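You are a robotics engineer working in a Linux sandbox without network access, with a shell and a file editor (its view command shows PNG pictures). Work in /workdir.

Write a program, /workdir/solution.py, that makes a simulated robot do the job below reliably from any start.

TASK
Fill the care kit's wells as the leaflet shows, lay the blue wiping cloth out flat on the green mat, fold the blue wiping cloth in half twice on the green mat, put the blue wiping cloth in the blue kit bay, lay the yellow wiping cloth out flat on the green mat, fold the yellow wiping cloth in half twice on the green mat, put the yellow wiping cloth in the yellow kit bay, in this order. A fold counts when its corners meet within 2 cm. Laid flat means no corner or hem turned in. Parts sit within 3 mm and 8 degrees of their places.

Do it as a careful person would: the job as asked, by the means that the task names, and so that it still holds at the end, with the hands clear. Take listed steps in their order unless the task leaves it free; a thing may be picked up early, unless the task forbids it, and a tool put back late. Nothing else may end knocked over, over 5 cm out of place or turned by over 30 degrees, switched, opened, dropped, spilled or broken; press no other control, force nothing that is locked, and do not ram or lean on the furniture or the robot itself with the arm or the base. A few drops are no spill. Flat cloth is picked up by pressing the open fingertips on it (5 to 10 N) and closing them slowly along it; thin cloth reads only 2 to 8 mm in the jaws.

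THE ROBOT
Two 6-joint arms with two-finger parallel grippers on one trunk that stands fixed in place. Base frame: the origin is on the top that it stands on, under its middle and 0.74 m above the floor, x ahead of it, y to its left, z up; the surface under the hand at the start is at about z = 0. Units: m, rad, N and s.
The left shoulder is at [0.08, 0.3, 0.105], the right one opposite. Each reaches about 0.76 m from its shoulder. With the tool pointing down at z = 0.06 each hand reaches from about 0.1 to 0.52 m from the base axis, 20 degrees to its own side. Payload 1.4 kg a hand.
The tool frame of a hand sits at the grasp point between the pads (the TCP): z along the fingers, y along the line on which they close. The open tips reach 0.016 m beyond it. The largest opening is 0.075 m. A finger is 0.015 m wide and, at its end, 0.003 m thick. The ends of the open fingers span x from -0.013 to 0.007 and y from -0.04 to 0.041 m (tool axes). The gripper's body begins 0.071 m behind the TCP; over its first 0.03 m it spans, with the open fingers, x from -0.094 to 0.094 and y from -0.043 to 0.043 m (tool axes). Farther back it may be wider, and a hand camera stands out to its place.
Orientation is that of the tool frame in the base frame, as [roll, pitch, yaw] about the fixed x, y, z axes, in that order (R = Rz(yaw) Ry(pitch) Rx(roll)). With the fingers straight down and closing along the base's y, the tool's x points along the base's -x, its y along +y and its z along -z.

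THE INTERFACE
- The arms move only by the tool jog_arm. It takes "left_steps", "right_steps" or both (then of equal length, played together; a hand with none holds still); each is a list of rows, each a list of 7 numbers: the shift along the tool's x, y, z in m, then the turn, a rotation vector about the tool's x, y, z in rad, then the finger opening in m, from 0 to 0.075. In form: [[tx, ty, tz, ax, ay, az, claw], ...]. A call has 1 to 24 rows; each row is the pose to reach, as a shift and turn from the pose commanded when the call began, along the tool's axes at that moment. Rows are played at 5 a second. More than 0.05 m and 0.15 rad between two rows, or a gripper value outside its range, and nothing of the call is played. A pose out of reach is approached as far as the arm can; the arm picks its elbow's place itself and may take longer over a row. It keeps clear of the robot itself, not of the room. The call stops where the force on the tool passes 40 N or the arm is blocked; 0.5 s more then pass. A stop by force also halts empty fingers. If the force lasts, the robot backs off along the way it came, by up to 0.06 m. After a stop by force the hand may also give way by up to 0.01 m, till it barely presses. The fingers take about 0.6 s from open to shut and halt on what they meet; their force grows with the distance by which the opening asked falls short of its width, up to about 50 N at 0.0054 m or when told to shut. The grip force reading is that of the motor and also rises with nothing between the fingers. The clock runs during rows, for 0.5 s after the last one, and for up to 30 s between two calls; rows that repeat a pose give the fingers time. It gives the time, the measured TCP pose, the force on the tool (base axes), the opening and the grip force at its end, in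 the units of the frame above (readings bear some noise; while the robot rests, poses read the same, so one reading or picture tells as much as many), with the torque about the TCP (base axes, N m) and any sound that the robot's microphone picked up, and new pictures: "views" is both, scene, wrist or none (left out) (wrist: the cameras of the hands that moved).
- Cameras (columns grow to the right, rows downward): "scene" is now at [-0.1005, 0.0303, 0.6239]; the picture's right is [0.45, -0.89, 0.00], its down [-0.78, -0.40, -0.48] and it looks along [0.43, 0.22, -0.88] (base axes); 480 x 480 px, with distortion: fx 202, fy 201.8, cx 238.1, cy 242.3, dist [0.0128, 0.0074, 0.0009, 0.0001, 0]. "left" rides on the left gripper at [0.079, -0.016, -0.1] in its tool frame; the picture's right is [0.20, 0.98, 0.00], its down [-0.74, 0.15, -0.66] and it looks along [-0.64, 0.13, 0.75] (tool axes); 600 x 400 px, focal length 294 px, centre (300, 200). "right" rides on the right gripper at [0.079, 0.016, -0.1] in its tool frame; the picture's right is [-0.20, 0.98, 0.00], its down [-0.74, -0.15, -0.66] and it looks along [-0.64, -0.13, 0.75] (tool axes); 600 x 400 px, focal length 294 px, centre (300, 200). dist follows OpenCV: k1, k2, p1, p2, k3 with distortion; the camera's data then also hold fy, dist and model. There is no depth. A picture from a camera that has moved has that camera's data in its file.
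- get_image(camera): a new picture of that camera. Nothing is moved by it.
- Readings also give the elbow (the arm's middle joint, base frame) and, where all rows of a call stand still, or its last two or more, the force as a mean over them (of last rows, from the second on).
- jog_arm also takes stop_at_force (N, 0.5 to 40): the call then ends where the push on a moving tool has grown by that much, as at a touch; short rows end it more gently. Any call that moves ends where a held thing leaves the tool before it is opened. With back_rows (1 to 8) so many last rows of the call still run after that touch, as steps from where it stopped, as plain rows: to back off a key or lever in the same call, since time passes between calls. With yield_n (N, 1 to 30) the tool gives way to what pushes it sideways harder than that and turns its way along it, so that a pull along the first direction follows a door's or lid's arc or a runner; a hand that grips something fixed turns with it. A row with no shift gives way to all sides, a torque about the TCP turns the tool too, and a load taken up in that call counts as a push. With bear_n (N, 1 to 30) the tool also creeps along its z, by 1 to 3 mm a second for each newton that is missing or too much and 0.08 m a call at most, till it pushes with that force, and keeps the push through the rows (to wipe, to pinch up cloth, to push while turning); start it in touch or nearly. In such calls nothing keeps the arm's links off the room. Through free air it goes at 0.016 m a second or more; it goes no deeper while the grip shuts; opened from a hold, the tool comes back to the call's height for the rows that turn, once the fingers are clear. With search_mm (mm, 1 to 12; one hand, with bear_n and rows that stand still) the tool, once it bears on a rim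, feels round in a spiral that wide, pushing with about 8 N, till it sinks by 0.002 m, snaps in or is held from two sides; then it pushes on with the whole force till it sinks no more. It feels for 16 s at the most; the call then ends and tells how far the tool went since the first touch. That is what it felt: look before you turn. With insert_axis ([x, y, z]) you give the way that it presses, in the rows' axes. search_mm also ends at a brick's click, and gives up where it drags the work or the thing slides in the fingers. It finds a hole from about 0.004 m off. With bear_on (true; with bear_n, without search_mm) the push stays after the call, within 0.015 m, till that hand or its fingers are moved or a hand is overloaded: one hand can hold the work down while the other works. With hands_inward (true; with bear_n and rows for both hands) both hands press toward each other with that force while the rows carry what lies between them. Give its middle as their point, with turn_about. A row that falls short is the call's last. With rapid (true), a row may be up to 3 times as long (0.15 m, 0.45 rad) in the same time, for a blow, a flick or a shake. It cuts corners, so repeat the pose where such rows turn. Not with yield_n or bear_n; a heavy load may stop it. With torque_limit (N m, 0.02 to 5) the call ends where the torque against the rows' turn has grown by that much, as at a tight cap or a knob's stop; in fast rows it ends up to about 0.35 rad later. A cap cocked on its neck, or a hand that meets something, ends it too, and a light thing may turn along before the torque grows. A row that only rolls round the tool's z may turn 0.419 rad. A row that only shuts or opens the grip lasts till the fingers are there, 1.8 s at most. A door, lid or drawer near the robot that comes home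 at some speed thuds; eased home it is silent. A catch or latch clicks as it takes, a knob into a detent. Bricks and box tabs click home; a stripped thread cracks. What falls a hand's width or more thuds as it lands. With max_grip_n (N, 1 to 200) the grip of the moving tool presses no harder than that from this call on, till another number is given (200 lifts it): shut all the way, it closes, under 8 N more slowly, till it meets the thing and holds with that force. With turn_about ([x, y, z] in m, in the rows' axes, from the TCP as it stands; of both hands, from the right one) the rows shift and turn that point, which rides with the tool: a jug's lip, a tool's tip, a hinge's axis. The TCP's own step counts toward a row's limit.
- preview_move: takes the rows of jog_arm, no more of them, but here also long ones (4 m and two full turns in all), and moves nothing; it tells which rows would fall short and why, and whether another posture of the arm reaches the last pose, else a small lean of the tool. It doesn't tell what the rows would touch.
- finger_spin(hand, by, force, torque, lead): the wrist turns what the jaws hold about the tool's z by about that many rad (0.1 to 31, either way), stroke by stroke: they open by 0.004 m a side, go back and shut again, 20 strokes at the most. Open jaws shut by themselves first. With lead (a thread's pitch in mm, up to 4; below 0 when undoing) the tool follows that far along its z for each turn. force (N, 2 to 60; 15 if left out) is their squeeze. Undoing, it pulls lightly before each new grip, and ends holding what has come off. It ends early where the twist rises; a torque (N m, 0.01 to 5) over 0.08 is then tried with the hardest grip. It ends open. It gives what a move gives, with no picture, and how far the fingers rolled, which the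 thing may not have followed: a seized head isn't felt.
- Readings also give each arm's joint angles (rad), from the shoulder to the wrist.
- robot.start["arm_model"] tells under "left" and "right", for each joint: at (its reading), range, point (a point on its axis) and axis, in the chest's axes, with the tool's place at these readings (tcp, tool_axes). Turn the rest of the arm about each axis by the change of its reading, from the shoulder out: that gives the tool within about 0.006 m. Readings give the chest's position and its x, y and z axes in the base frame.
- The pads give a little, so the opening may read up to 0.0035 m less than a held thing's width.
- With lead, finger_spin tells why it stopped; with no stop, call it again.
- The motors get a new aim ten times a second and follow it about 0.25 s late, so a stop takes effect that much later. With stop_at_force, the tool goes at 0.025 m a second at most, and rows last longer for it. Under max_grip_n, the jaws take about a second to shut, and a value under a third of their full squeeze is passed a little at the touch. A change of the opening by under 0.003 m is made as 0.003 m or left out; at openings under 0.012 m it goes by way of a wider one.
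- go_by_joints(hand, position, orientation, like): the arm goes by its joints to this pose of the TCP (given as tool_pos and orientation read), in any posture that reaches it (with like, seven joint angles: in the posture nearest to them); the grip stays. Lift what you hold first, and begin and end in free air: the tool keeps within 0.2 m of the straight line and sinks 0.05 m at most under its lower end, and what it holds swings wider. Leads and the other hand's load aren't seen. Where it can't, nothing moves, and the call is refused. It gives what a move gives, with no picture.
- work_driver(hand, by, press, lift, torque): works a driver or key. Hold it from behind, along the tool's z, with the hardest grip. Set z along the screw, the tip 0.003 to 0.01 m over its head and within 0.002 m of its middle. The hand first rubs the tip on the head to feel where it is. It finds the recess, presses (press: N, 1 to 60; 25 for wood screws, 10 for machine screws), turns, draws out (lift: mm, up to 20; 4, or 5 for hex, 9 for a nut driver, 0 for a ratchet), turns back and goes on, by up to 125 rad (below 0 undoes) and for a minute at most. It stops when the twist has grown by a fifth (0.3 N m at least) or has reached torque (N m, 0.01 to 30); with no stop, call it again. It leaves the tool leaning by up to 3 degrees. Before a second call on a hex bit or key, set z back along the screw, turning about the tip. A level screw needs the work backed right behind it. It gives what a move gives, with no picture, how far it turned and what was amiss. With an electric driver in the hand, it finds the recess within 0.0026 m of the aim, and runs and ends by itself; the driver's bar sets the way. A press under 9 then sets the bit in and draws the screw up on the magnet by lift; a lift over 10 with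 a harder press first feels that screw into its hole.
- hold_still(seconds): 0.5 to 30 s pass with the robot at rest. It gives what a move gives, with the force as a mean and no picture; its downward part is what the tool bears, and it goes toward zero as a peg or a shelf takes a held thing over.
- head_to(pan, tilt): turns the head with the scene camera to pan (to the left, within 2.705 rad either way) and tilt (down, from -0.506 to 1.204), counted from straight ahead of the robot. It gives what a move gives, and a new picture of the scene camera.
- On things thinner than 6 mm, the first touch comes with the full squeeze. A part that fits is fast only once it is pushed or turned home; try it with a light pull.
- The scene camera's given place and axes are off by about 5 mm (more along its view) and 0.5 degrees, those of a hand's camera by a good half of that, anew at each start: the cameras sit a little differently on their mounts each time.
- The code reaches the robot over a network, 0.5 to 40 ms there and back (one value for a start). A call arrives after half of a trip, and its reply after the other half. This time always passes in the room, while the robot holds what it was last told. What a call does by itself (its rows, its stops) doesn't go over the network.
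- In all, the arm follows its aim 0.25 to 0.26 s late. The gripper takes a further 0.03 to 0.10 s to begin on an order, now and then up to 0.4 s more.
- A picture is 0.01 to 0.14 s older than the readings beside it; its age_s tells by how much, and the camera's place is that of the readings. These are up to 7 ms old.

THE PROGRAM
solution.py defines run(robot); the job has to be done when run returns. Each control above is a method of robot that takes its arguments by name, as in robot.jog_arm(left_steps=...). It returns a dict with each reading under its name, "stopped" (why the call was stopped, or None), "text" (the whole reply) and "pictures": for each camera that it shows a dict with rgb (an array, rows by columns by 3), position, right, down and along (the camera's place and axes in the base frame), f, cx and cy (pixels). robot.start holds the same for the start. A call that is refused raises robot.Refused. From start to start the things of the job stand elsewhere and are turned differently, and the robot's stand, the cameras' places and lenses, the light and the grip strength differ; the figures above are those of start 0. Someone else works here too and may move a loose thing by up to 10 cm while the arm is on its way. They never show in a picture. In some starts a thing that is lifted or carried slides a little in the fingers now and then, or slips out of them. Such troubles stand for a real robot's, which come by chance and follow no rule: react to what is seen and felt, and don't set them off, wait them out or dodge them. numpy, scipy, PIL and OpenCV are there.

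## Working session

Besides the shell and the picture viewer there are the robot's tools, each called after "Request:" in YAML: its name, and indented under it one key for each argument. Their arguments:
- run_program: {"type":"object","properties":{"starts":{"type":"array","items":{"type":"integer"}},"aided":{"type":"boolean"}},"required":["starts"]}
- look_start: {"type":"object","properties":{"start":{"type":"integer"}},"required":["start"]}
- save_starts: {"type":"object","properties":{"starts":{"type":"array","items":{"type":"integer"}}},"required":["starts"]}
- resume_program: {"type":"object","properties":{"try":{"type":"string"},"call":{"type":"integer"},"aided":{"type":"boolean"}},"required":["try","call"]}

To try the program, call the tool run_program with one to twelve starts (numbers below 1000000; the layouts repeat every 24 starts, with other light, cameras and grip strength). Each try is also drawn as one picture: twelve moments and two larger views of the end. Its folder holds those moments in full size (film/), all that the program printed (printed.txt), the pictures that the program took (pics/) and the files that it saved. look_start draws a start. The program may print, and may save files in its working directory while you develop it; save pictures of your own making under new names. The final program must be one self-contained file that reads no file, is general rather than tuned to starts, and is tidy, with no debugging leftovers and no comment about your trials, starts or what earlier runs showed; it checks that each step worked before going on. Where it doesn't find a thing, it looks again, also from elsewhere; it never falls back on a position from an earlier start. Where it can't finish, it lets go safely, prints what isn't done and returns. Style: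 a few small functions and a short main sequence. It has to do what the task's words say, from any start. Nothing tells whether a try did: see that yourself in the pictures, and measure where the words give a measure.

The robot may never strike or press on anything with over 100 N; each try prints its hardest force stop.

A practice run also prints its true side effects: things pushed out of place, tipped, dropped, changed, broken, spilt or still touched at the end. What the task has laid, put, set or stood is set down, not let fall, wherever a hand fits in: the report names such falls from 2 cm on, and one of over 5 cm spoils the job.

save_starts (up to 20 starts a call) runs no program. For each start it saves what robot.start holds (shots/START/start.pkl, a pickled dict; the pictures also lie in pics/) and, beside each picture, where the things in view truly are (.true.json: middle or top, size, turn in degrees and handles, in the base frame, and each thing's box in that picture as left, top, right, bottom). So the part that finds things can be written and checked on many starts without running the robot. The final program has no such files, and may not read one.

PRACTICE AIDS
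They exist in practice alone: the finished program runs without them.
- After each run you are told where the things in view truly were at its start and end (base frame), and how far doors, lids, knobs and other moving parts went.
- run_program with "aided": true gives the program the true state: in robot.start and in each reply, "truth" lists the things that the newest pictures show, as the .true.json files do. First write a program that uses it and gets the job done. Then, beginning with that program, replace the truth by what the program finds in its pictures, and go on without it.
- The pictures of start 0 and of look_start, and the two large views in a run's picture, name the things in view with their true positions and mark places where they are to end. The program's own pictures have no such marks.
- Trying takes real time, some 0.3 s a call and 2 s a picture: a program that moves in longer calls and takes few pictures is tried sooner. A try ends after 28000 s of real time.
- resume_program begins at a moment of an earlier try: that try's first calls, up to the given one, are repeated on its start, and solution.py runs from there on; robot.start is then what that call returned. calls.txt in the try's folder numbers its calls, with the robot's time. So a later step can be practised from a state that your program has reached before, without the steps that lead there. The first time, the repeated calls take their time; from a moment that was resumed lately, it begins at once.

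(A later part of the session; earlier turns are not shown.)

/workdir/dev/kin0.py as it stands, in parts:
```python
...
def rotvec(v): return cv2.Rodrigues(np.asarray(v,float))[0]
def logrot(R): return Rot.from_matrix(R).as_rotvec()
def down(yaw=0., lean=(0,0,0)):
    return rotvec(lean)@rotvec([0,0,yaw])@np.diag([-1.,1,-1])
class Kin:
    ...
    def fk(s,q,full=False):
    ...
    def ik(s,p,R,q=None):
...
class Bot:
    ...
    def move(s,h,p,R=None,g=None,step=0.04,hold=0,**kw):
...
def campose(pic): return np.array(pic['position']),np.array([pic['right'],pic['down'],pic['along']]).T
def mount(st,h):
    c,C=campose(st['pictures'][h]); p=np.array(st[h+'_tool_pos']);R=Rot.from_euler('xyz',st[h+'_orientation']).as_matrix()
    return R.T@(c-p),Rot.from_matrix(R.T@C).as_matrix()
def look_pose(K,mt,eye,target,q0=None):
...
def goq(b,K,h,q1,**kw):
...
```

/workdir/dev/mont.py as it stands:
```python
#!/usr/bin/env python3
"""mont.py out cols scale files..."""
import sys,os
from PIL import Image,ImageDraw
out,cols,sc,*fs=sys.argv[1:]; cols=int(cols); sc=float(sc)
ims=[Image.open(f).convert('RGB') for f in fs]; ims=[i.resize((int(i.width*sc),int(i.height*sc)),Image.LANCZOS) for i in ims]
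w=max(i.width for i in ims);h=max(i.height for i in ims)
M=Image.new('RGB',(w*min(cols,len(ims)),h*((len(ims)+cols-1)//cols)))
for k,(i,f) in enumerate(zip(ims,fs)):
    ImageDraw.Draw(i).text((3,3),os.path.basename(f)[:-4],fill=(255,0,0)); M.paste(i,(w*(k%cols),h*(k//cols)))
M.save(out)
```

View /workdir/tmp/a.png

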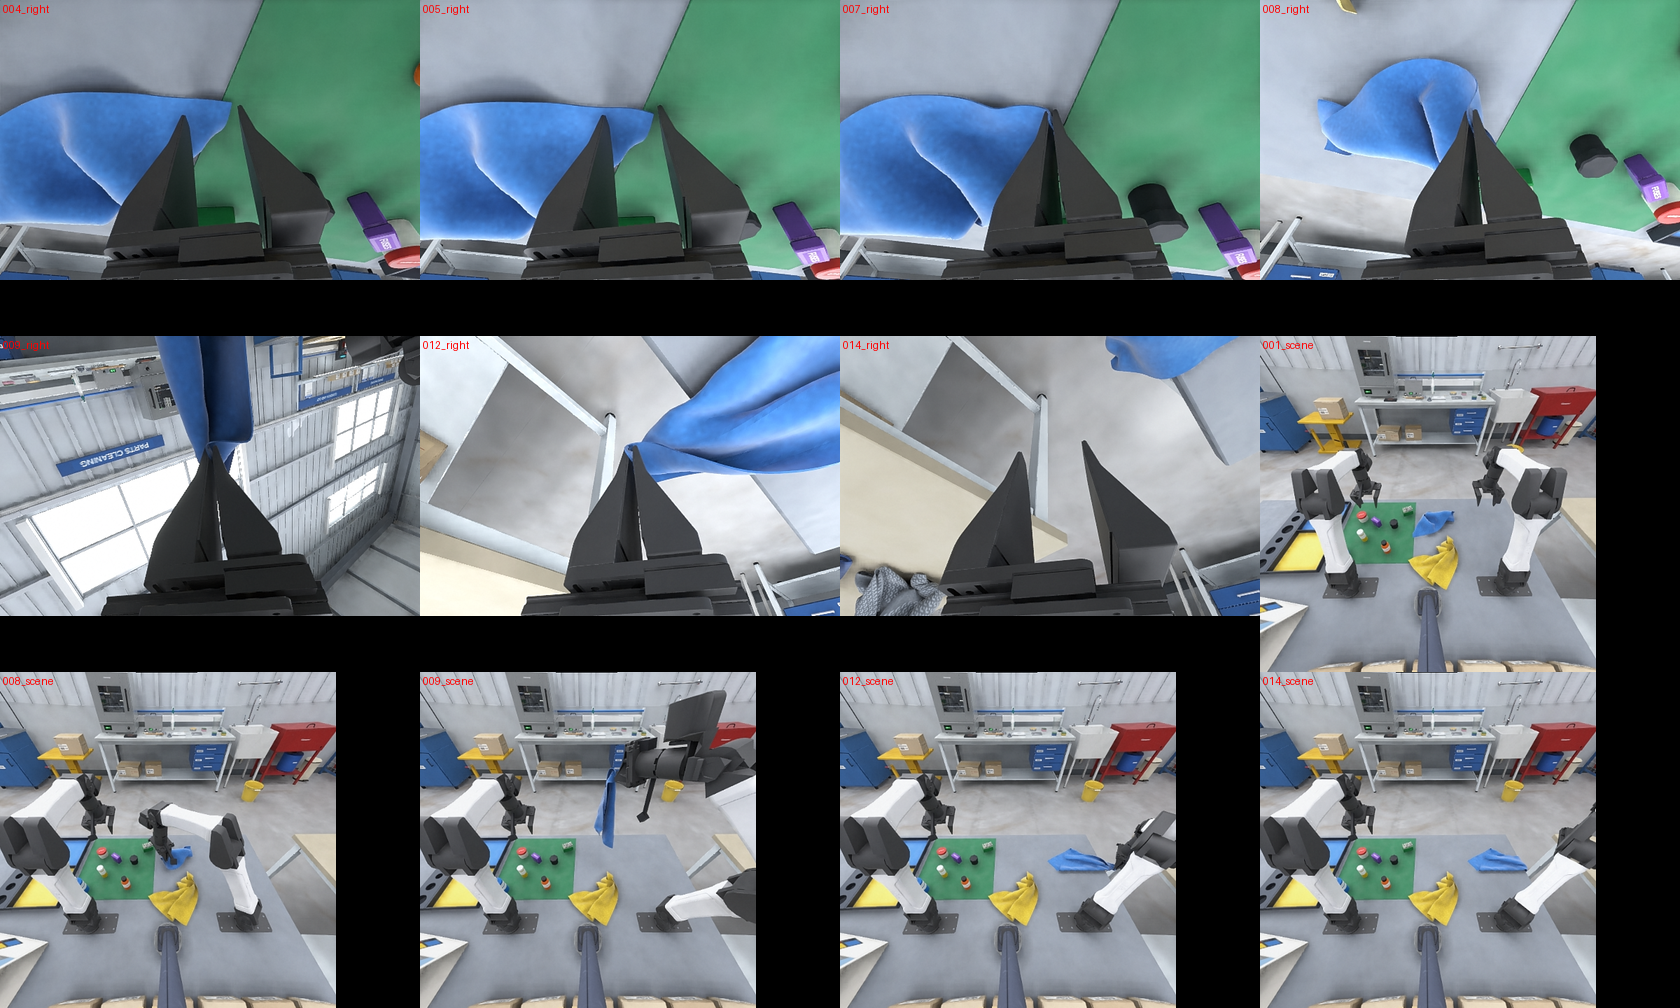

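```bash
cd /workdir
cat > dev/e3.py <<'EOF'
def poses(st,K):
    L=[]; k=K['left']; mt=mount(st,'left')
    def add(h,p,R):
        q,e=K[h].ik(np.array(p,float),R)
        if e<1e-3: L.append((h,q))
        else: print('no',h,p)
    def lk(h,e,t,j7):
        q0=K[h].at.copy(); q0[6]=j7; q0[5]=1.57-0.5*j7
        s=look_pose(K[h],mount(st,h),e,t,q0)
        if s: L.append((h,s[3]))
        else: print('nolook',e)
    T=lambda yaw,tilt: down(np.radians(yaw))@rotvec([0,-np.radians(tilt),0])
    lk('left',(0.3,0.32,0.36),(0.3,0.3,0),1.5)
    lk('left',(0.38,0.3,0.33),(0.36,0.3,0),1.5)
    add('left',(0.3,0.2,0.16),T(-50,5)); add('left',(0.33,0.3,0.16),T(0,5)); add('left',(0.35,0.36,0.16),T(50,8))
    lk('left',(0.3,0.18,0.36),(0.3,0.2,0),-1.5)
    lk('left',(0.3,0.42,0.35),(0.3,0.44,0),-1.5)
    lk('left',(0.27,0.6,0.33),(0.27,0.62,0),-1.5)
    lk('left',(0.36,0.66,0.2),(0.36,0.68,0),-1.5)
    lk('left',(0.2,0.67,0.2),(0.2,0.68,0),-1.5)
    add('left',(0.16,0.69,0.135),T(30,3)); add('left',(0.21,0.695,0.11),T(0,0)); add('left',(0.26,0.695,0.1),T(60,8)); add('left',(0.32,0.695,0.07),T(30,12))
    add('left',(0.38,0.695,0.07),T(50,20)); add('left',(0.435,0.695,0.075),T(90,35)); add('left',(0.485,0.695,0.075),T(90,45)); add('left',(0.485,0.695,0.09),T(0,45))
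    add('left',(0.25,0.55,0.14),T(90,5))
    lk('left',(0.2,0.72,0.2),(-0.02,0.74,0.1),1.5)
    add('left',(0.25,0.55,0.16),T(60,8))
    lk('right',(0.3,0.0,0.31),(0.3,0.08,0),1.5)
    add('right',(0.2,0.08,0.13),T(70,10));add('right',(0.42,0.05,0.12),T(45,28)); add('right',(0.3,0.05,0.13),T(90,20))
    lk('right',(0.25,0.0,0.31),(0.27,0.1,0),-1.5)
    return L
def run(robot):
    import time,pickle
    b=Bot(robot); st=robot.start; T=time.time(); log=[st]
    K={h:Kin(st['arm_model'][h],np.array([0,0,.105])) for h in('left','right')}
    b.move('left',b.cmd['left'][0]+[0,0,0.07],down(0,(0,-0.3,0)))
    for h,q in poses(st,K):
        r=goq(b,K[h],h,q,views='wrist'); r['hand']=h; r['qcmd']=q; log.append(r)
    log.append(robot.get_image(camera='scene'))
    pickle.dump(log,open('log.pkl','wb'))
    print(' '*3000); print(T,time.time())
EOF
cat dev/kin0.py dev/e3.py > solution.py; python3 -c "
from solution import *
import pickle
st=pickle.load(open('shots/0/start.pkl','rb'))
K={h:Kin(st['arm_model'][h],np.array([0,0,.105])) for h in('left','right')}
for h,q in poses(st,K): print(h,q.round(2),K[h].fk(q)[0].round(2))
T=lambda yaw,tilt: down(np.radians(yaw))@rotvec([0,-np.radians(tilt),0])
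for x,z in [(.15,.135),(.205,.11),(.255,.1),(.315,.07),(.38,.07),(.433,.07),(.485,.07)]:
    print(x,[(yaw,next((t for t in range(0,70,2) if K['left'].ik(np.array([x,.695,z]),T(yaw,t))[1]<1e-3),None)) for yaw in (0,30,60,90)])
"
```

```text
no left (0.16, 0.69, 0.135)
left [-0.68 -0.31  0.    1.96  1.43  0.82  1.52] [0.3  0.31 0.23]
left [-0.45  0.04  0.    1.74  1.34  0.88  1.48] [0.38 0.3  0.2 ]
left [ 0.44  0.04  0.    1.63  1.39  1.53 -0.43] [0.3  0.2  0.16]
left [-0.    0.09  0.    1.58  1.38  1.57  0.  ] [0.33 0.3  0.16]
left [-0.24  0.13  0.    1.53  1.37  1.65  0.62] [0.35 0.36 0.16]
left [ 0.99 -0.22  0.    1.89  1.47  2.32 -1.86] [0.3  0.19 0.23]
left [ 0.06 -0.15  0.    1.88  1.45  2.34 -1.7 ] [0.3  0.43 0.22]
left [-0.58  0.26  0.    1.52  1.37  2.34 -1.7 ] [0.27 0.61 0.2 ]
left [-0.59  0.77  0.    1.29  1.07  2.37 -1.7 ] [0.36 0.68 0.07]
left [-0.87  0.65  0.    1.47  1.23  2.28 -1.39] [0.2  0.68 0.07]
left [-1.11  0.71  0.    0.92  1.51  1.57 -1.11] [0.21 0.69 0.11]
left [-1.1   0.78  0.    0.82  1.4   1.56 -0.05] [0.26 0.69 0.1 ]
left [-0.98  0.84  0.    0.84  1.27  1.48 -0.45] [0.32 0.69 0.07]
left [-0.89  0.84  0.    0.85  1.1   1.56 -0.02] [0.38 0.69 0.07]
left [-0.73  0.87  0.    0.84  1.    2.01  0.74] [0.43 0.69 0.07]
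left [-0.63  0.97  0.    0.71  0.93  2.18  0.77] [0.48 0.69 0.07]
left [-0.86  0.92  0.    0.75  0.9   1.   -0.69] [0.48 0.69 0.09]
left [-0.97  0.23  0.    1.49  1.34  1.62  0.6 ] [0.25 0.55 0.14]
left [-1.43  0.42  0.    1.25  1.24  2.03  1.57] [0.09 0.73 0.14]
left [-0.93  0.21  0.    1.44  1.35  1.59  0.12] [0.25 0.55 0.16]
right [0.56 0.43 0.   1.45 1.19 0.64 1.27] [0.3  0.04 0.19]
right [ 1.22  0.55  0.    1.08  1.33  1.57 -0.  ] [0.2  0.08 0.13]
right [ 0.77  0.64  0.    1.02  0.99  1.56 -0.01] [0.42 0.05 0.12]
right [ 0.95  0.47  0.    1.21  1.17  1.37 -0.59] [0.3  0.05 0.13]
right [ 1.4   0.3   0.    1.51  1.21  2.28 -1.48] [0.26 0.04 0.19]
0.15 [(0, 2), (30, 4), (60, 6), (90, 6)]
0.205 [(0, 0), (30, 2), (60, 4), (90, 4)]
0.255 [(0, 2), (30, 4), (60, 6), (90, 4)]
0.315 [(0, 6), (30, 6), (60, 6), (90, 6)]
0.38 [(0, 18), (30, 16), (60, 14), (90, 16)]
0.433 [(0, 28), (30, 24), (60, 22), (90, 26)]
0.485 [(0, 38), (30, 32), (60, 32), (90, 40)]
```

Request:
run_program:
  starts: [0,2,13]
  aided: true

```text
start 0: the program ran to its end; ended at 74 s after 29 calls; force stops 0; side effects: none; picture: runs/005_start0/film.png
truly, at the start (base frame, m): defoamer bottle middle [0.209, 0.186, 0.045], turned 72.0 degrees; test strip tube middle [0.269, 0.308, 0.039], turned 76.0 degrees; grease pot middle [0.392, 0.348, 0.024], turned 108.0 degrees; drain stopper middle [0.344, 0.171, 0.022], turned 88.0 degrees; fuse case middle [0.355, 0.264, 0.025], turned 56.0 degrees; hand brush middle [0.43, 0.107, 0.024], turned 112.0 degrees; wiping cloth middle [0.378, -0.049, 0.019], its own corners [[0.423, -0.158, 0.024], [0.366, -0.081, 0.001], [0.276, 0.072, 0.003], [0.41, -0.138, 0.039]], 25% lying open; green mat top [0.335, 0.25, 0.002], turned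 90.0 degrees; blue kit bay top [0.412, 0.555, 0.004], turned 90.0 degrees; wiping cloth middle [0.166, -0.065, 0.016], its own corners [[0.281, -0.098, 0.003], [0.185, -0.076, 0.001], [0.16, 0.085, 0.011], [0.046, -0.073, 0.003]], 30% lying open; yellow kit bay top [0.218, 0.555, 0.004], turned 90.0 degrees; care kit tray middle [0.315, 0.597, 0.012], turned 90.0 degrees
truly, at the end (base frame, m): cleaner bottle middle [0.195, 0.38, 0.057], turned 98.0 degrees; defoamer bottle middle [0.209, 0.186, 0.045], turned 72.0 degrees; test strip tube middle [0.269, 0.308, 0.039], turned 76.0 degrees; grease pot middle [0.392, 0.348, 0.024], turned 108.0 degrees; drain stopper middle [0.344, 0.171, 0.022], turned 88.0 degrees; fuse case middle [0.355, 0.264, 0.025], turned 56.0 degrees; hand brush middle [0.43, 0.107, 0.024], turned 112.0 degrees; wiping cloth middle [0.378, -0.049, 0.019], its own corners [[0.423, -0.158, 0.024], [0.366, -0.081, 0.001], [0.276, 0.072, 0.003], [0.41, -0.138, 0.039]], 25% lying open; green mat top [0.335, 0.25, 0.002], turned 90.0 degrees; blue kit bay top [0.412, 0.555, 0.004], turned 90.0 degrees; wiping cloth middle [0.166, -0.065, 0.016], its own corners [[0.281, -0.098, 0.003], [0.185, -0.076, 0.001], [0.16, 0.085, 0.011], [0.046, -0.073, 0.003]], 30% lying open; yellow kit bay top [0.218, 0.555, 0.004], turned 90.0 degrees; care kit tray middle [0.315, 0.597, 0.012], turned 90.0 degrees; leaflet middle [-0.051, 0.657, 0.133], turned 79.0 degrees
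                                                                                                                                                                                                                                                                                                                                                                                                                                                                                                                                                                                                                                                                                                                                                                                                                                                                                                                                                                                                                                                                                                                                                                                                                                                                                                                                                                                                                                                                                                                                                                                                                                                                                                                                                                                                                                                                                                                                                                                                                                                                                                                                                                                                                                                                                                                                                                                                                                                                                                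                                                              
1798104034.9566126 1798104139.565105

start 2: the program ran to its end; ended at 72 s after 29 calls; force stops 0; side effects: none; picture: runs/005_start2/film.png
truly, at the start (base frame, m): cleaner bottle middle [0.204, 0.364, 0.057], turned 71.0 degrees; defoamer bottle middle [0.223, 0.172, 0.045], turned 60.0 degrees; test strip tube middle [0.339, 0.27, 0.039], turned 78.0 degrees; grease pot middle [0.37, 0.348, 0.024], turned 75.0 degrees; drain stopper middle [0.359, 0.182, 0.022], turned 93.0 degrees; fuse case middle [0.237, 0.248, 0.025], turned 101.0 degrees; hand brush middle [0.324, 0.1, 0.024], turned 107.0 degrees; wiping cloth middle [0.378, -0.049, 0.019], its own corners [[0.423, -0.158, 0.024], [0.366, -0.081, 0.001], [0.276, 0.072, 0.003], [0.41, -0.138, 0.039]], 25% lying open; green mat top [0.335, 0.25, 0.002], turned 90.0 degrees; blue kit bay top [0.412, 0.555, 0.004], turned 90.0 degrees; wiping cloth middle [0.166, -0.065, 0.016], its own corners [[0.281, -0.098, 0.003], [0.185, -0.076, 0.001], [0.16, 0.085, 0.011], [0.046, -0.073, 0.003]], 30% lying open; yellow kit bay top [0.218, 0.555, 0.004], turned 90.0 degrees; care kit tray middle [0.315, 0.597, 0.012], turned 90.0 degrees
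truly, at the end (base frame, m): cleaner bottle middle [0.204, 0.364, 0.057], turned 71.0 degrees; defoamer bottle middle [0.223, 0.172, 0.045], turned 60.0 degrees; test strip tube middle [0.339, 0.27, 0.039], turned 78.0 degrees; grease pot middle [0.37, 0.348, 0.024], turned 75.0 degrees; drain stopper middle [0.359, 0.182, 0.022], turned 93.0 degrees; fuse case middle [0.237, 0.248, 0.025], turned 101.0 degrees; hand brush middle [0.324, 0.1, 0.024], turned 107.0 degrees; wiping cloth middle [0.378, -0.049, 0.019], its own corners [[0.423, -0.158, 0.024], [0.366, -0.081, 0.001], [0.276, 0.072, 0.003], [0.41, -0.138, 0.039]], 25% lying open; green mat top [0.335, 0.25, 0.002], turned 90.0 degrees; blue kit bay top [0.412, 0.555, 0.004], turned 90.0 degrees; wiping cloth middle [0.166, -0.065, 0.016], its own corners [[0.281, -0.098, 0.003], [0.185, -0.076, 0.001], [0.16, 0.085, 0.011], [0.046, -0.073, 0.003]], 30% lying open; yellow kit bay top [0.218, 0.555, 0.004], turned 90.0 degrees; care kit tray middle [0.315, 0.597, 0.012], turned 90.0 degrees; leaflet middle [-0.049, 0.674, 0.133], turned 88.0 degrees
                                                                                                                                                                                                                                                                                                                                                                                                                                                                                                                                                                                                                                                                                                                                                                                                                                                                                                                                                                                                                                                                                                                                                                                                                                                                                                                    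                                                                                                                                                                                                                                                                                                                                                                                                                                                                                                                                                                                                                                                                                                                                                                                                                                                                                                                                                                                                                                                                                                                                                                                                                                          
1798104036.1589036 1798104141.727605

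start 13: the program ran to its end; ended at 72 s after 29 calls; force stops 0; side effects: none; picture: runs/005_start13/film.png
truly, at the start (base frame, m): defoamer bottle middle [0.24, 0.149, 0.045], turned 72.0 degrees; test strip tube middle [0.397, 0.371, 0.039], turned 117.0 degrees; grease pot middle [0.332, 0.392, 0.024], turned 68.0 degrees; drain stopper middle [0.227, 0.22, 0.022], turned 117.0 degrees; fuse case middle [0.326, 0.24, 0.025], turned 125.0 degrees; hand brush middle [0.303, 0.144, 0.024], turned 109.0 degrees; wiping cloth middle [0.378, -0.049, 0.019], its own corners [[0.423, -0.158, 0.024], [0.366, -0.081, 0.001], [0.276, 0.072, 0.003], [0.41, -0.138, 0.039]], 25% lying open; green mat top [0.335, 0.25, 0.002], turned 90.0 degrees; blue kit bay top [0.412, 0.555, 0.004], turned 90.0 degrees; wiping cloth middle [0.166, -0.065, 0.016], its own corners [[0.281, -0.098, 0.003], [0.185, -0.076, 0.001], [0.16, 0.085, 0.011], [0.046, -0.073, 0.003]], 30% lying open; yellow kit bay top [0.218, 0.555, 0.004], turned 90.0 degrees; care kit tray middle [0.315, 0.597, 0.012], turned 90.0 degrees
truly, at the end (base frame, m): cleaner bottle middle [0.217, 0.393, 0.057], turned 97.0 degrees; defoamer bottle middle [0.24, 0.149, 0.045], turned 72.0 degrees; test strip tube middle [0.397, 0.371, 0.039], turned 117.0 degrees; grease pot middle [0.332, 0.392, 0.024], turned 68.0 degrees; drain stopper middle [0.227, 0.22, 0.022], turned 117.0 degrees; fuse case middle [0.326, 0.24, 0.025], turned 125.0 degrees; hand brush middle [0.303, 0.144, 0.024], turned 109.0 degrees; wiping cloth middle [0.378, -0.049, 0.019], its own corners [[0.423, -0.158, 0.024], [0.366, -0.081, 0.001], [0.276, 0.072, 0.003], [0.41, -0.138, 0.039]], 25% lying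 open; green mat top [0.335, 0.25, 0.002], turned 90.0 degrees; blue kit bay top [0.412, 0.555, 0.004], turned 90.0 degrees; wiping cloth middle [0.166, -0.065, 0.016], its own corners [[0.281, -0.098, 0.003], [0.185, -0.076, 0.001], [0.16, 0.085, 0.011], [0.046, -0.073, 0.003]], 30% lying open; yellow kit bay top [0.218, 0.555, 0.004], turned 90.0 degrees; care kit tray middle [0.315, 0.597, 0.012], turned 90.0 degrees; leaflet middle [-0.072, 0.635, 0.133], turned 103.0 degrees
                                                                                                                                                                                                                                                                                                                                                                                                                                                                                                                                                                                                                                                                                                                                                                                                                                                                                                                                                                                                                                                                                                                                                                                                                                                                                                                                                                                                                                                                                                                                                                                                                                                                                                                                                                                                                                                                                                                                                                                           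                                                                                                                                                                                                                                                                                                                                                                                                                                                                                                                                                                  
1798104036.6033986 1798104143.3519626
```

```bash
cd /workdir; P=runs/005_start0/pics; F=($(ls $P/*left.png)); dev/mont.py tmp/a.png 3 1 ${F[2]} ${F[3]} ${F[9]} ${F[10]} ${F[11]} ${F[13]} ${F[15]} ${F[16]} ${F[19]}
```

```text
(no output)
```

View /workdir/tmp/a.png

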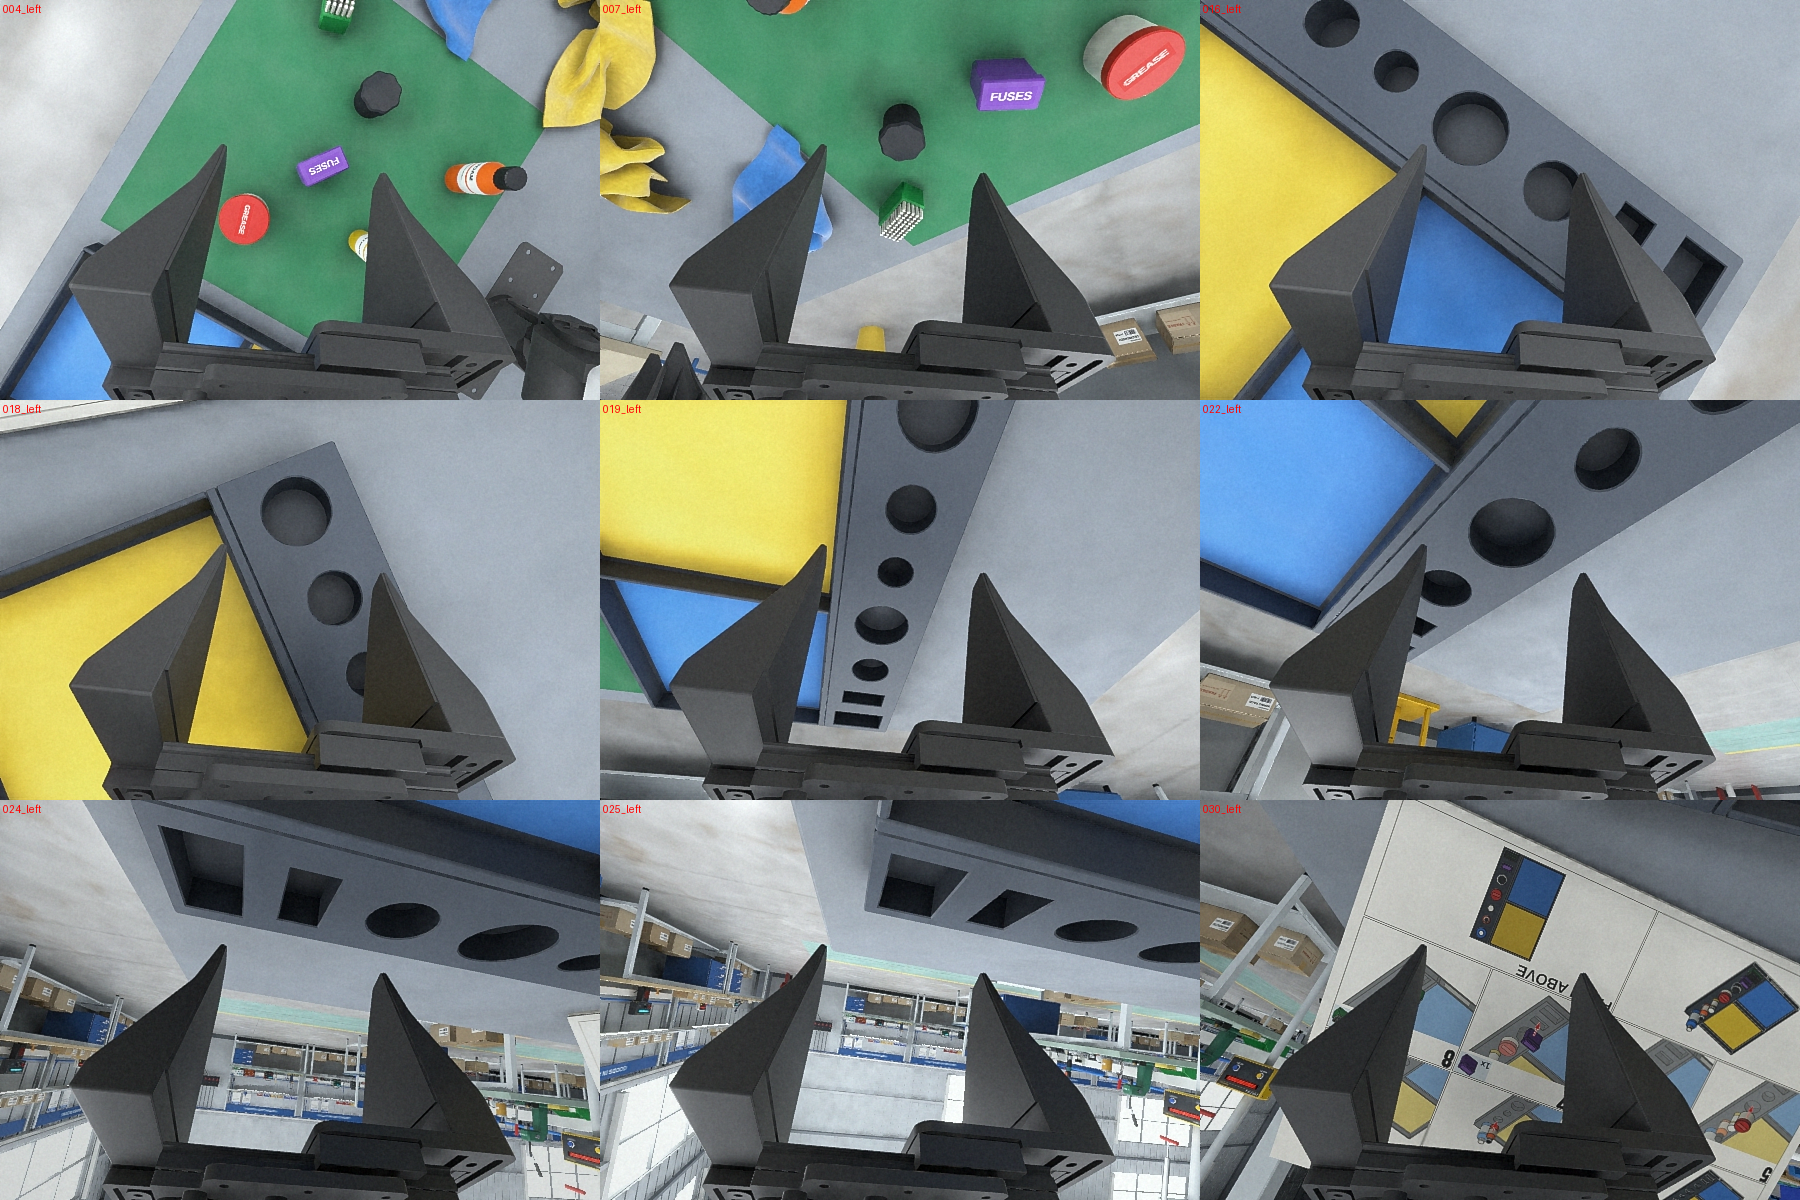

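```bash
cd /workdir; cat > dev/cal0.py <<'EOF'
import sys; sys.path.insert(0,'/workdir/dev')
from kin0 import *
import pickle
from scipy.optimize import least_squares
from scipy.ndimage import map_coordinates
F=294.2
def proj(P,c,C):
    Q=(P-c)@C; return Q[...,:2]/np.maximum(Q[...,2:],1e-3)*F+[299.5,199.5]
G=dict(wy=0.695,wx=np.array([.150,.209,.260,.319,.383,.437,.482]),wr=np.array([.022,.017,.014,.024,.019]),fb=np.array([.013,.024,.016,.029]),
       tray=np.array([.119,.511,.4565,.7375]),top=np.array([.024]))
def rect(x0,x1,y0,y1,step,m=0.004):
    for a,b,n in [((x0,y0),(x1,y0),(0,-1)),((x0,y1),(x1,y1),(0,1)),((x0,y0),(x0,y1),(-1,0)),((x1,y0),(x1,y1),(1,0))]:
        a=np.array(a);b=np.array(b);L=np.linalg.norm(b-a)
        for t in np.linspace(m/L,1-m/L,step): yield a+(b-a)*t,np.array(n,float)
def model(c,G):
    E=[]
    for p,n in rect(.15,.52,.065,.435,36): E.append((*p,.002 if (c[:2]-p)@n<0 else 0,*n,0,0))
    for k,x in ((1,.412),(2,.218)):
        for p,n in rect(x-.095,x+.095,.46,.65,20,.015): E.append((*p,.004 if (c[:2]-p)@n<0 else G['top'][0],*n,0,k))
    for x,r in zip(G['wx'],G['wr']):
        for a in np.arange(24)*np.pi/12: E.append((x+r*np.cos(a),G['wy']+r*np.sin(a),G['top'][0],np.cos(a),np.sin(a),0,3))
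    for x,(a,b) in zip(G['wx'][5:],G['fb'].reshape(2,2)):
        for p,n in rect(x-a,x+a,G['wy']-b,G['wy']+b,6): E.append((*p,G['top'][0],*n,0,3))
    for p,n in rect(*G['tray'],36,.01): E.append((*p,G['top'][0] if (c[:2]-p)@n<0 else 0,*n,0,4))
    E=np.array(E); return E[:,:3],E[:,3:6],E[:,6].astype(int)
def gmask(h):
    m=np.zeros((400,600),np.uint8)
    P=np.array([[224,138],[200,168],[75,250],[62,285],[100,365],[95,400],[480,400],[525,358],[490,280],[383,166],[368,185],[356,315],[312,318],[300,340],[197,337],[232,148]])
    cv2.fillPoly(m,[P],1); m=cv2.dilate(m,np.ones((25,25)))
    return m if h=='left' else m[:,::-1]
def measure(rgb,mask,c,C,L,G):
    P,N,k=model(c,G); u=proj(P,c,C); t=proj(P+1e-4*np.cross(N,[0,0,1]),c,C)-u; n=np.c_[-t[:,1],t[:,0]]; n/=np.linalg.norm(n,axis=1)[:,None]+1e-12
    n*=np.sign(((proj(P+1e-4*N,c,C)-u)*n).sum(1))[:,None]
    s=np.arange(-L-4,L+4.01,0.5); xy=(u[:,None]+n[:,None]*s[:,None]).clip(-9999,9999).astype(np.float32)
    v=cv2.remap(cv2.GaussianBlur(rgb.astype(np.float32),(0,0),0.7),xy[...,0],xy[...,1],cv2.INTER_LINEAR)+1
    bad=cv2.remap(np.ascontiguousarray(mask),xy[...,0],xy[...,1],cv2.INTER_NEAREST,borderValue=1)>0
    r,g,b=v.transpose(2,0,1); y=.3*r+.59*g+.11*b; K=k[:,None]
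    col=np.where(K==0,(g>1.3*r)&(g>1.1*b),np.where(K==1,(b>1.5*r)&(b>130),np.where(K==2,(r>1.6*b)&(r>130),v.max(2)<1.6*v.min(2))))
    d=(y[:,9:-7]-y[:,7:-9])*np.where((K==1)|(K==2),-1,1)
    ok=col[:,1:-15]&np.where(K<3,~col[:,15:-1],col[:,15:-1])&~bad[:,:-16]&~bad[:,16:]
    ok&=np.where(K==3,y[:,16:]<125,True)&np.where(K==4,y[:,16:]>105,True)
    dd=np.where(ok,d,0); j=dd[:,1:-1].argmax(1)+1; i=np.arange(len(P)); a,m,e=d[i,j-1],d[i,j],d[i,j+1]
    good=(dd[i,j]>5)&(m>=a)&(m>=e)&(((P-c)@C)[:,2]>.03)
    off=s[j+8]+0.25*(a-e)/np.minimum(a-2*m+e,-1e-6)
    return np.where(good)[0],(u+n*off[:,None])[good],n[good]
def fitpose(rgb,mask,c,C,G,Ls=(30,15,8,4,2.5)):
    c0,C0=c,C; x=np.zeros(6)
    for L in Ls:
        i,u,n=measure(rgb,mask,c,C,L,G); P=model(c,G)[0][i]
        f=lambda x:np.r_[((proj(P,c0+x[:3],rotvec(x[3:])@C0)-u)*n).sum(1),x*[30,30,30,5,5,5]]
        x=least_squares(f,x,loss='cauchy',f_scale=L/5).x; c,C=c0+x[:3],rotvec(x[3:])@C0
    return c,C,(i,u,n),f(x)[:-6]
if __name__=='__main__':
    D=[]
    for s in (0,2,13):
        for r in pickle.load(open(f'runs/005_start{s}/log.pkl','rb')):
            if 'hand' in r and r['left_tool_pos'][0]>0.12: D.append([s,r,*campose(r['pictures'][r['hand']]),None,None]); D[-1][3]=Rot.from_matrix(D[-1][3]).as_matrix()
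    keys=['wy','wx','wr','fb','tray','top']
    for it in range(3):
        for d in D: d[2:]=fitpose(d[1]['pictures'][d[1]['hand']]['rgb'],gmask(d[1]['hand']),d[2],d[3],G,(30,15,8,6) if it==0 else (5,3))
        def mk(x):
            g={};o=0
            for k in keys: n=np.size(G[k]); g[k]=x[o:o+n] if k!='wy' else x[o]; o+=n
            return g
        use=[d for d in D if d[2][1]>0.45]
        rows=[];rhs=[]; x0=np.concatenate([np.ravel(G[k]) for k in keys])
        for d in use:
            i,u,n=d[4]; f=lambda x,p:((proj(model(d[2],mk(x))[0][i],d[2]+p[:3],rotvec(p[3:])@d[3])-u)*n).sum(1)
            r0=f(x0,np.zeros(6)); w=1/np.sqrt(1+(r0/(3 if it==0 else .7))**2)
            A=np.array([f(x0+1e-5*e,np.zeros(6))-r0 for e in np.eye(len(x0))]).T/1e-5*w[:,None]; B=np.array([f(x0,1e-5*e)-r0 for e in np.eye(6)]).T*w[:,None]
            Q=np.linalg.qr(B)[0]; rows.append(A-Q@(Q.T@A)); rhs.append(r0*w-Q@(Q.T@(r0*w)))
        G=mk(x0-np.linalg.lstsq(np.vstack(rows),np.concatenate(rhs),rcond=None)[0]); print({k:np.round(v,4).tolist() for k,v in G.items()})
    for d in D:
        d[2:]=fitpose(d[1]['pictures'][d[1]['hand']]['rgb'],gmask(d[1]['hand']),d[2],d[3],G,(3,2.5))
        c,C=campose(d[1]['pictures'][d[1]['hand']])
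        if d[0]==0: print(d[0],d[1]['hand'][0],len(d[5]),np.median(np.abs(d[5])).round(2),((d[2]-c)*1000).round(1),np.degrees(logrot(d[3]@C.T)).round(1))
    pickle.dump((G,D),open('tmp/cal.pkl','wb'))
EOF
time python3 dev/cal0.py
```

```text
{'wy': 0.6984, 'wx': [0.1513, 0.2106, 0.2621, 0.3211, 0.3857, 0.4391, 0.487], 'wr': [0.0221, 0.017, 0.0138, 0.0237, 0.0188], 'fb': [0.0119, 0.0229, 0.0162, 0.0291], 'tray': [0.1183, 0.511, 0.4585, 0.7386], 'top': [0.0262]}
{'wy': 0.6988, 'wx': [0.1513, 0.2108, 0.2623, 0.3214, 0.3862, 0.4394, 0.4874], 'wr': [0.0221, 0.017, 0.0138, 0.0238, 0.0188], 'fb': [0.0118, 0.0228, 0.016, 0.029], 'tray': [0.1179, 0.511, 0.46, 0.7391], 'top': [0.0266]}
{'wy': 0.6994, 'wx': [0.151, 0.2107, 0.2623, 0.3216, 0.3867, 0.4401, 0.4883], 'wr': [0.0222, 0.0171, 0.0139, 0.0239, 0.0189], 'fb': [0.0118, 0.0229, 0.0161, 0.0291], 'tray': [0.1173, 0.5118, 0.46, 0.7399], 'top': [0.0262]}
0 l 105 0.27 [ 8.7 -4.5 -0. ] [0.9 3.3 1. ]
0 l 84 0.24 [11.  -5.6 -0.8] [1.7 3.3 1.2]
0 l 42 0.06 [-6.1  7.2 12.4] [1.2 0.6 1.4]
0 l 122 0.39 [ 2.4 -6.9  6.3] [1.8 1.  1.1]
0 l 201 0.52 [ -1.8 -10.7   4.8] [1.6 0.4 1.1]
0 l 131 0.29 [-4.7 -0.4 11.3] [ 0.6 -2.3  1.6]
0 l 217 0.35 [ -9.6 -11.2  12.9] [ 2.3 -2.   0.2]
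0 l 207 0.26 [ 6.6  2.3 14.9] [0.  1.1 1.3]
0 l 132 0.32 [  5.1 -16.4   3.4] [4.3 0.8 1. ]
0 l 102 0.28 [13.1 -6.   6.6] [1.5 2.8 0.5]
0 l 148 0.2 [ 4.  -5.9  8.3] [-0.7  2.1  1.4]
0 l 172 0.28 [10.1 -8.1  3.7] [-0.1  2.   2.3]
0 l 118 0.33 [ 5.9 -9.7  3.1] [-0.1  1.9  2.3]
0 l 110 0.21 [ 7.4 -9.7  1. ] [-0.2  1.3  2.3]
0 l 148 0.28 [11.4 -6.9 -2.3] [0.7 0.6 2.2]
0 l 123 0.38 [11.7 -9.  -2.3] [0.8 0.1 2.1]
0 l 42 0.56 [ -3.4 -64.1  19.9] [ 6.   6.7 13.7]
0 l 195 0.2 [ 9.1 -4.9  4. ] [0.4 1.8 1.3]
0 l 188 0.31 [12.9 -7.7  8.4] [-0.1  2.5  2.7]
0 r 98 0.31 [-8.7 -3.9 -4.4] [ 1.  -1.9  0.3]
0 r 126 0.3 [ 0.6  2.6 -0.6] [ 0.2 -0.8  0.8]
0 r 109 0.26 [ 4.7 -0.4 -3.7] [ 0.2 -1.   1. ]
0 r 241 0.35 [-0.3  2.  -1.5] [ 0.3 -1.7  0.5]
0 r 169 0.36 [-7.9  6.  -2.2] [ 0.4 -1.   0.3]
real	0m19.090s
user	0m18.629s
sys	0m0.915s
```

```bash
cd /workdir; cat > /tmp/t.py <<'EOF'
import sys; sys.path.insert(0,'dev')
from cal0 import *
G,D=pickle.load(open('tmp/cal.pkl','rb'))
ims=[]
for k in (4,7,8,14):
    d=D[k]; im=cv2.resize(d[1]['pictures']['left']['rgb'],None,fx=1.5,fy=1.5,interpolation=cv2.INTER_CUBIC)
    P=model(d[2],G)[0]
    for u in proj(P,d[2],d[3]).clip(-999,999): cv2.circle(im,tuple(((u+.5)*1.5).astype(int)),1,(255,0,0),-1)
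    for u in d[4][1]: cv2.circle(im,tuple(((u+.5)*1.5).astype(int)),1,(0,255,0),-1)
    ims.append(im[:500])
cv2.imwrite('tmp/a.png',np.vstack([np.hstack(ims[:2]),np.hstack(ims[2:])])[...,::-1])
EOF
python3 /tmp/t.py
```

```text
(no output)
```

View /workdir/tmp/a.png

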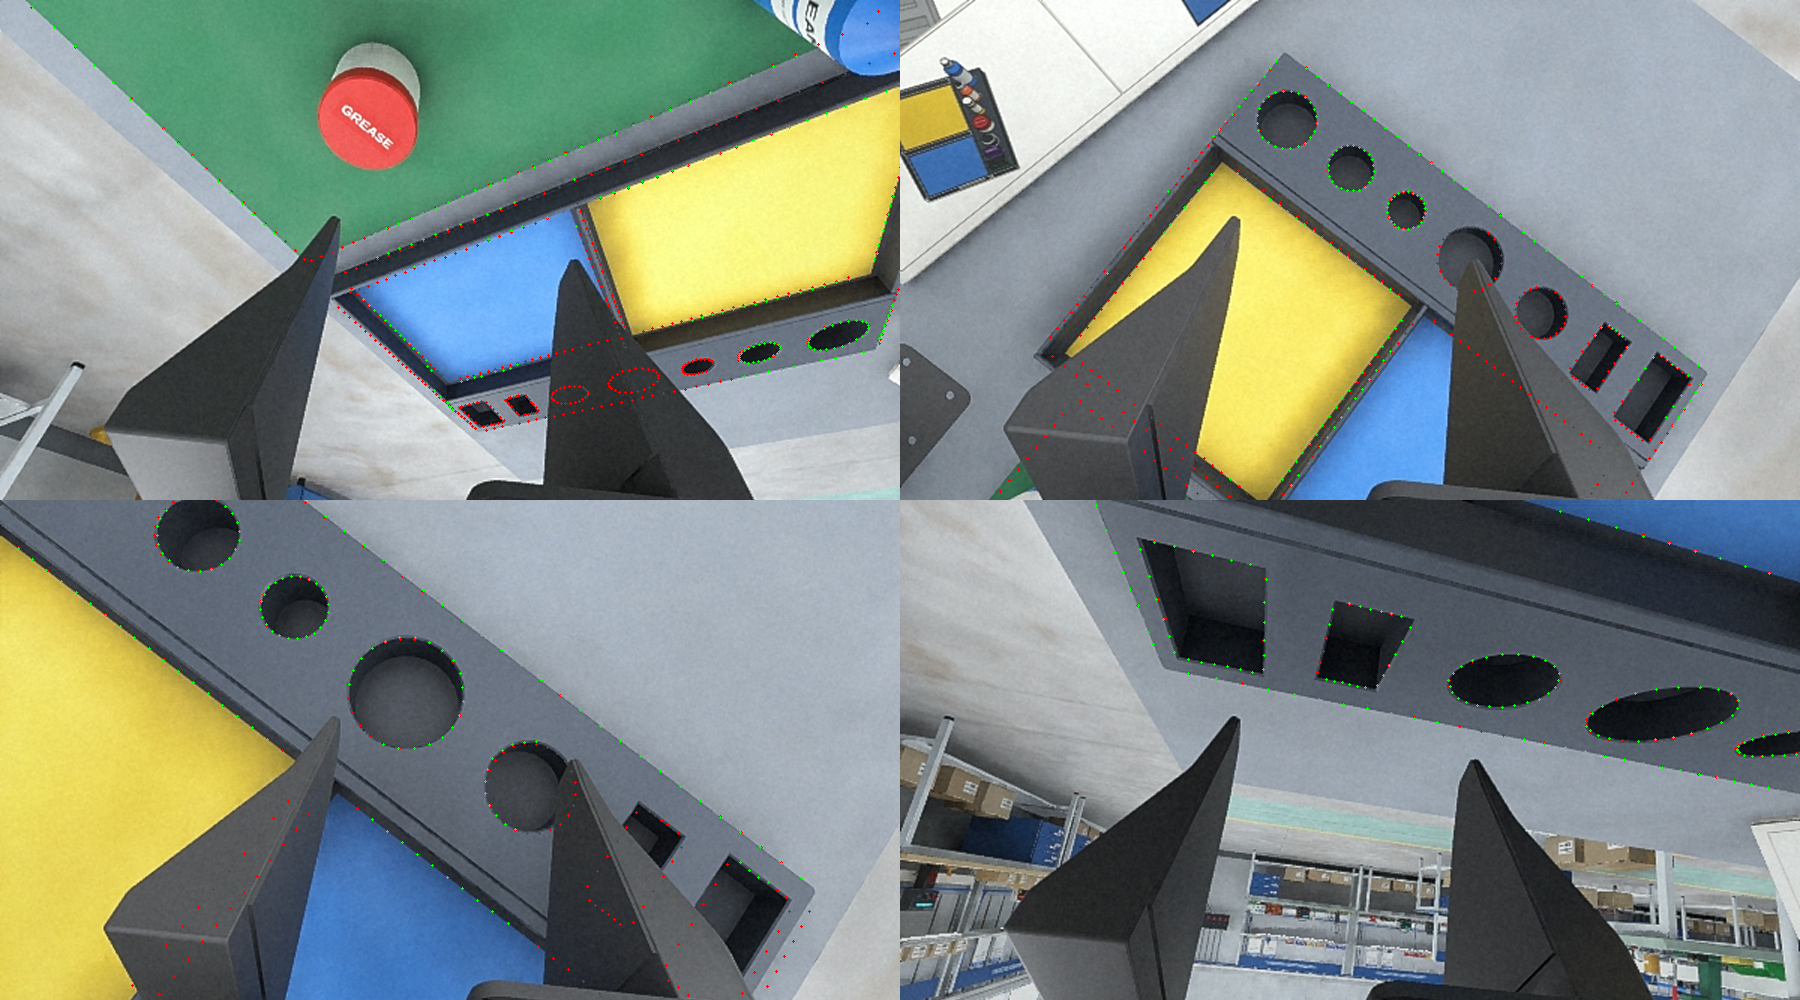

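```bash
cd /workdir; python3 - <<'EOF'
s=open('dev/cal0.py').read()
s=s.replace("top=np.array([.024]))","top=np.array([.024]),bay=np.array([0.,0,.004,.024]),out=np.zeros(4))").replace("wy=0.695,wx=np.array([.150,.209,.260,.319,.383,.437,.482])","wy=0.697,wx=np.array([.152,.211,.262,.321,.386,.439,.487])")
s=s.replace("E.append((*p,.004 if (c[:2]-p)@n<0 else G['top'][0],*n,0,k))","E.append((*(p+n*G['bay'][0]),G['bay'][2],*n,0,k) if (c[:2]-p)@n<0 else (*(p+n*G['bay'][1]),G['bay'][3],*n,0,k))")
s=s.replace("E.append((*p,G['top'][0] if (c[:2]-p)@n<0 else 0,*n,0,4))","E.append((*(p+n*G['out'][int(p[1]>.655)]),G['top'][0]+G['out'][3]*(p[1]<.655),*n,0,4) if (c[:2]-p)@n<0 else (*(p+n*G['out'][2]),0,*n,0,4))")
s=s.replace("keys=['wy','wx','wr','fb','tray','top']","keys=['wy','wx','wr','fb','bay','out']").replace("for it in range(3)","for it in range(7)").replace("; print({k:","\n        if it>4: print({k:").replace("if d[2][1]>0.45","if d[2][1]>0.28 and len(d[5])>80")
open('dev/cal0.py','w').write(s)
EOF
python3 dev/cal0.py; python3 -c "
from PIL import Image
i=Image.open('runs/005_start0/pics/018_left.png').crop((100,20,400,220)).resize((900,600),Image.BICUBIC)
j=Image.open('runs/003_start0/pics/008_left.png').crop((350,0,500,100)).resize((900,600),Image.BICUBIC)
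m=Image.new('RGB',(1800,600));m.paste(i,(0,0));m.paste(j,(900,0));m.point(lambda v:255*(v/255)**.6).save('tmp/a.png')"
```

```text
Traceback (most recent call last):
  File "/workdir/dev/cal0.py", line 69, in <module>
    r0=f(x0,np.zeros(6)); w=1/np.sqrt(1+(r0/(3 if it==0 else .7))**2)
  File "/workdir/dev/cal0.py", line 68, in <lambda>
    i,u,n=d[4]; f=lambda x,p:((proj(model(d[2],mk(x))[0][i],d[2]+p[:3],rotvec(p[3:])@d[3])-u)*n).sum(1)
                                    ~~~~~^^^^^^^^^^^^
  File "/workdir/dev/cal0.py", line 21, in model
    for a in np.arange(24)*np.pi/12: E.append((x+r*np.cos(a),G['wy']+r*np.sin(a),G['top'][0],np.cos(a),np.sin(a),0,3))
                                                                                 ~^^^^^^^
KeyError: 'top'
```

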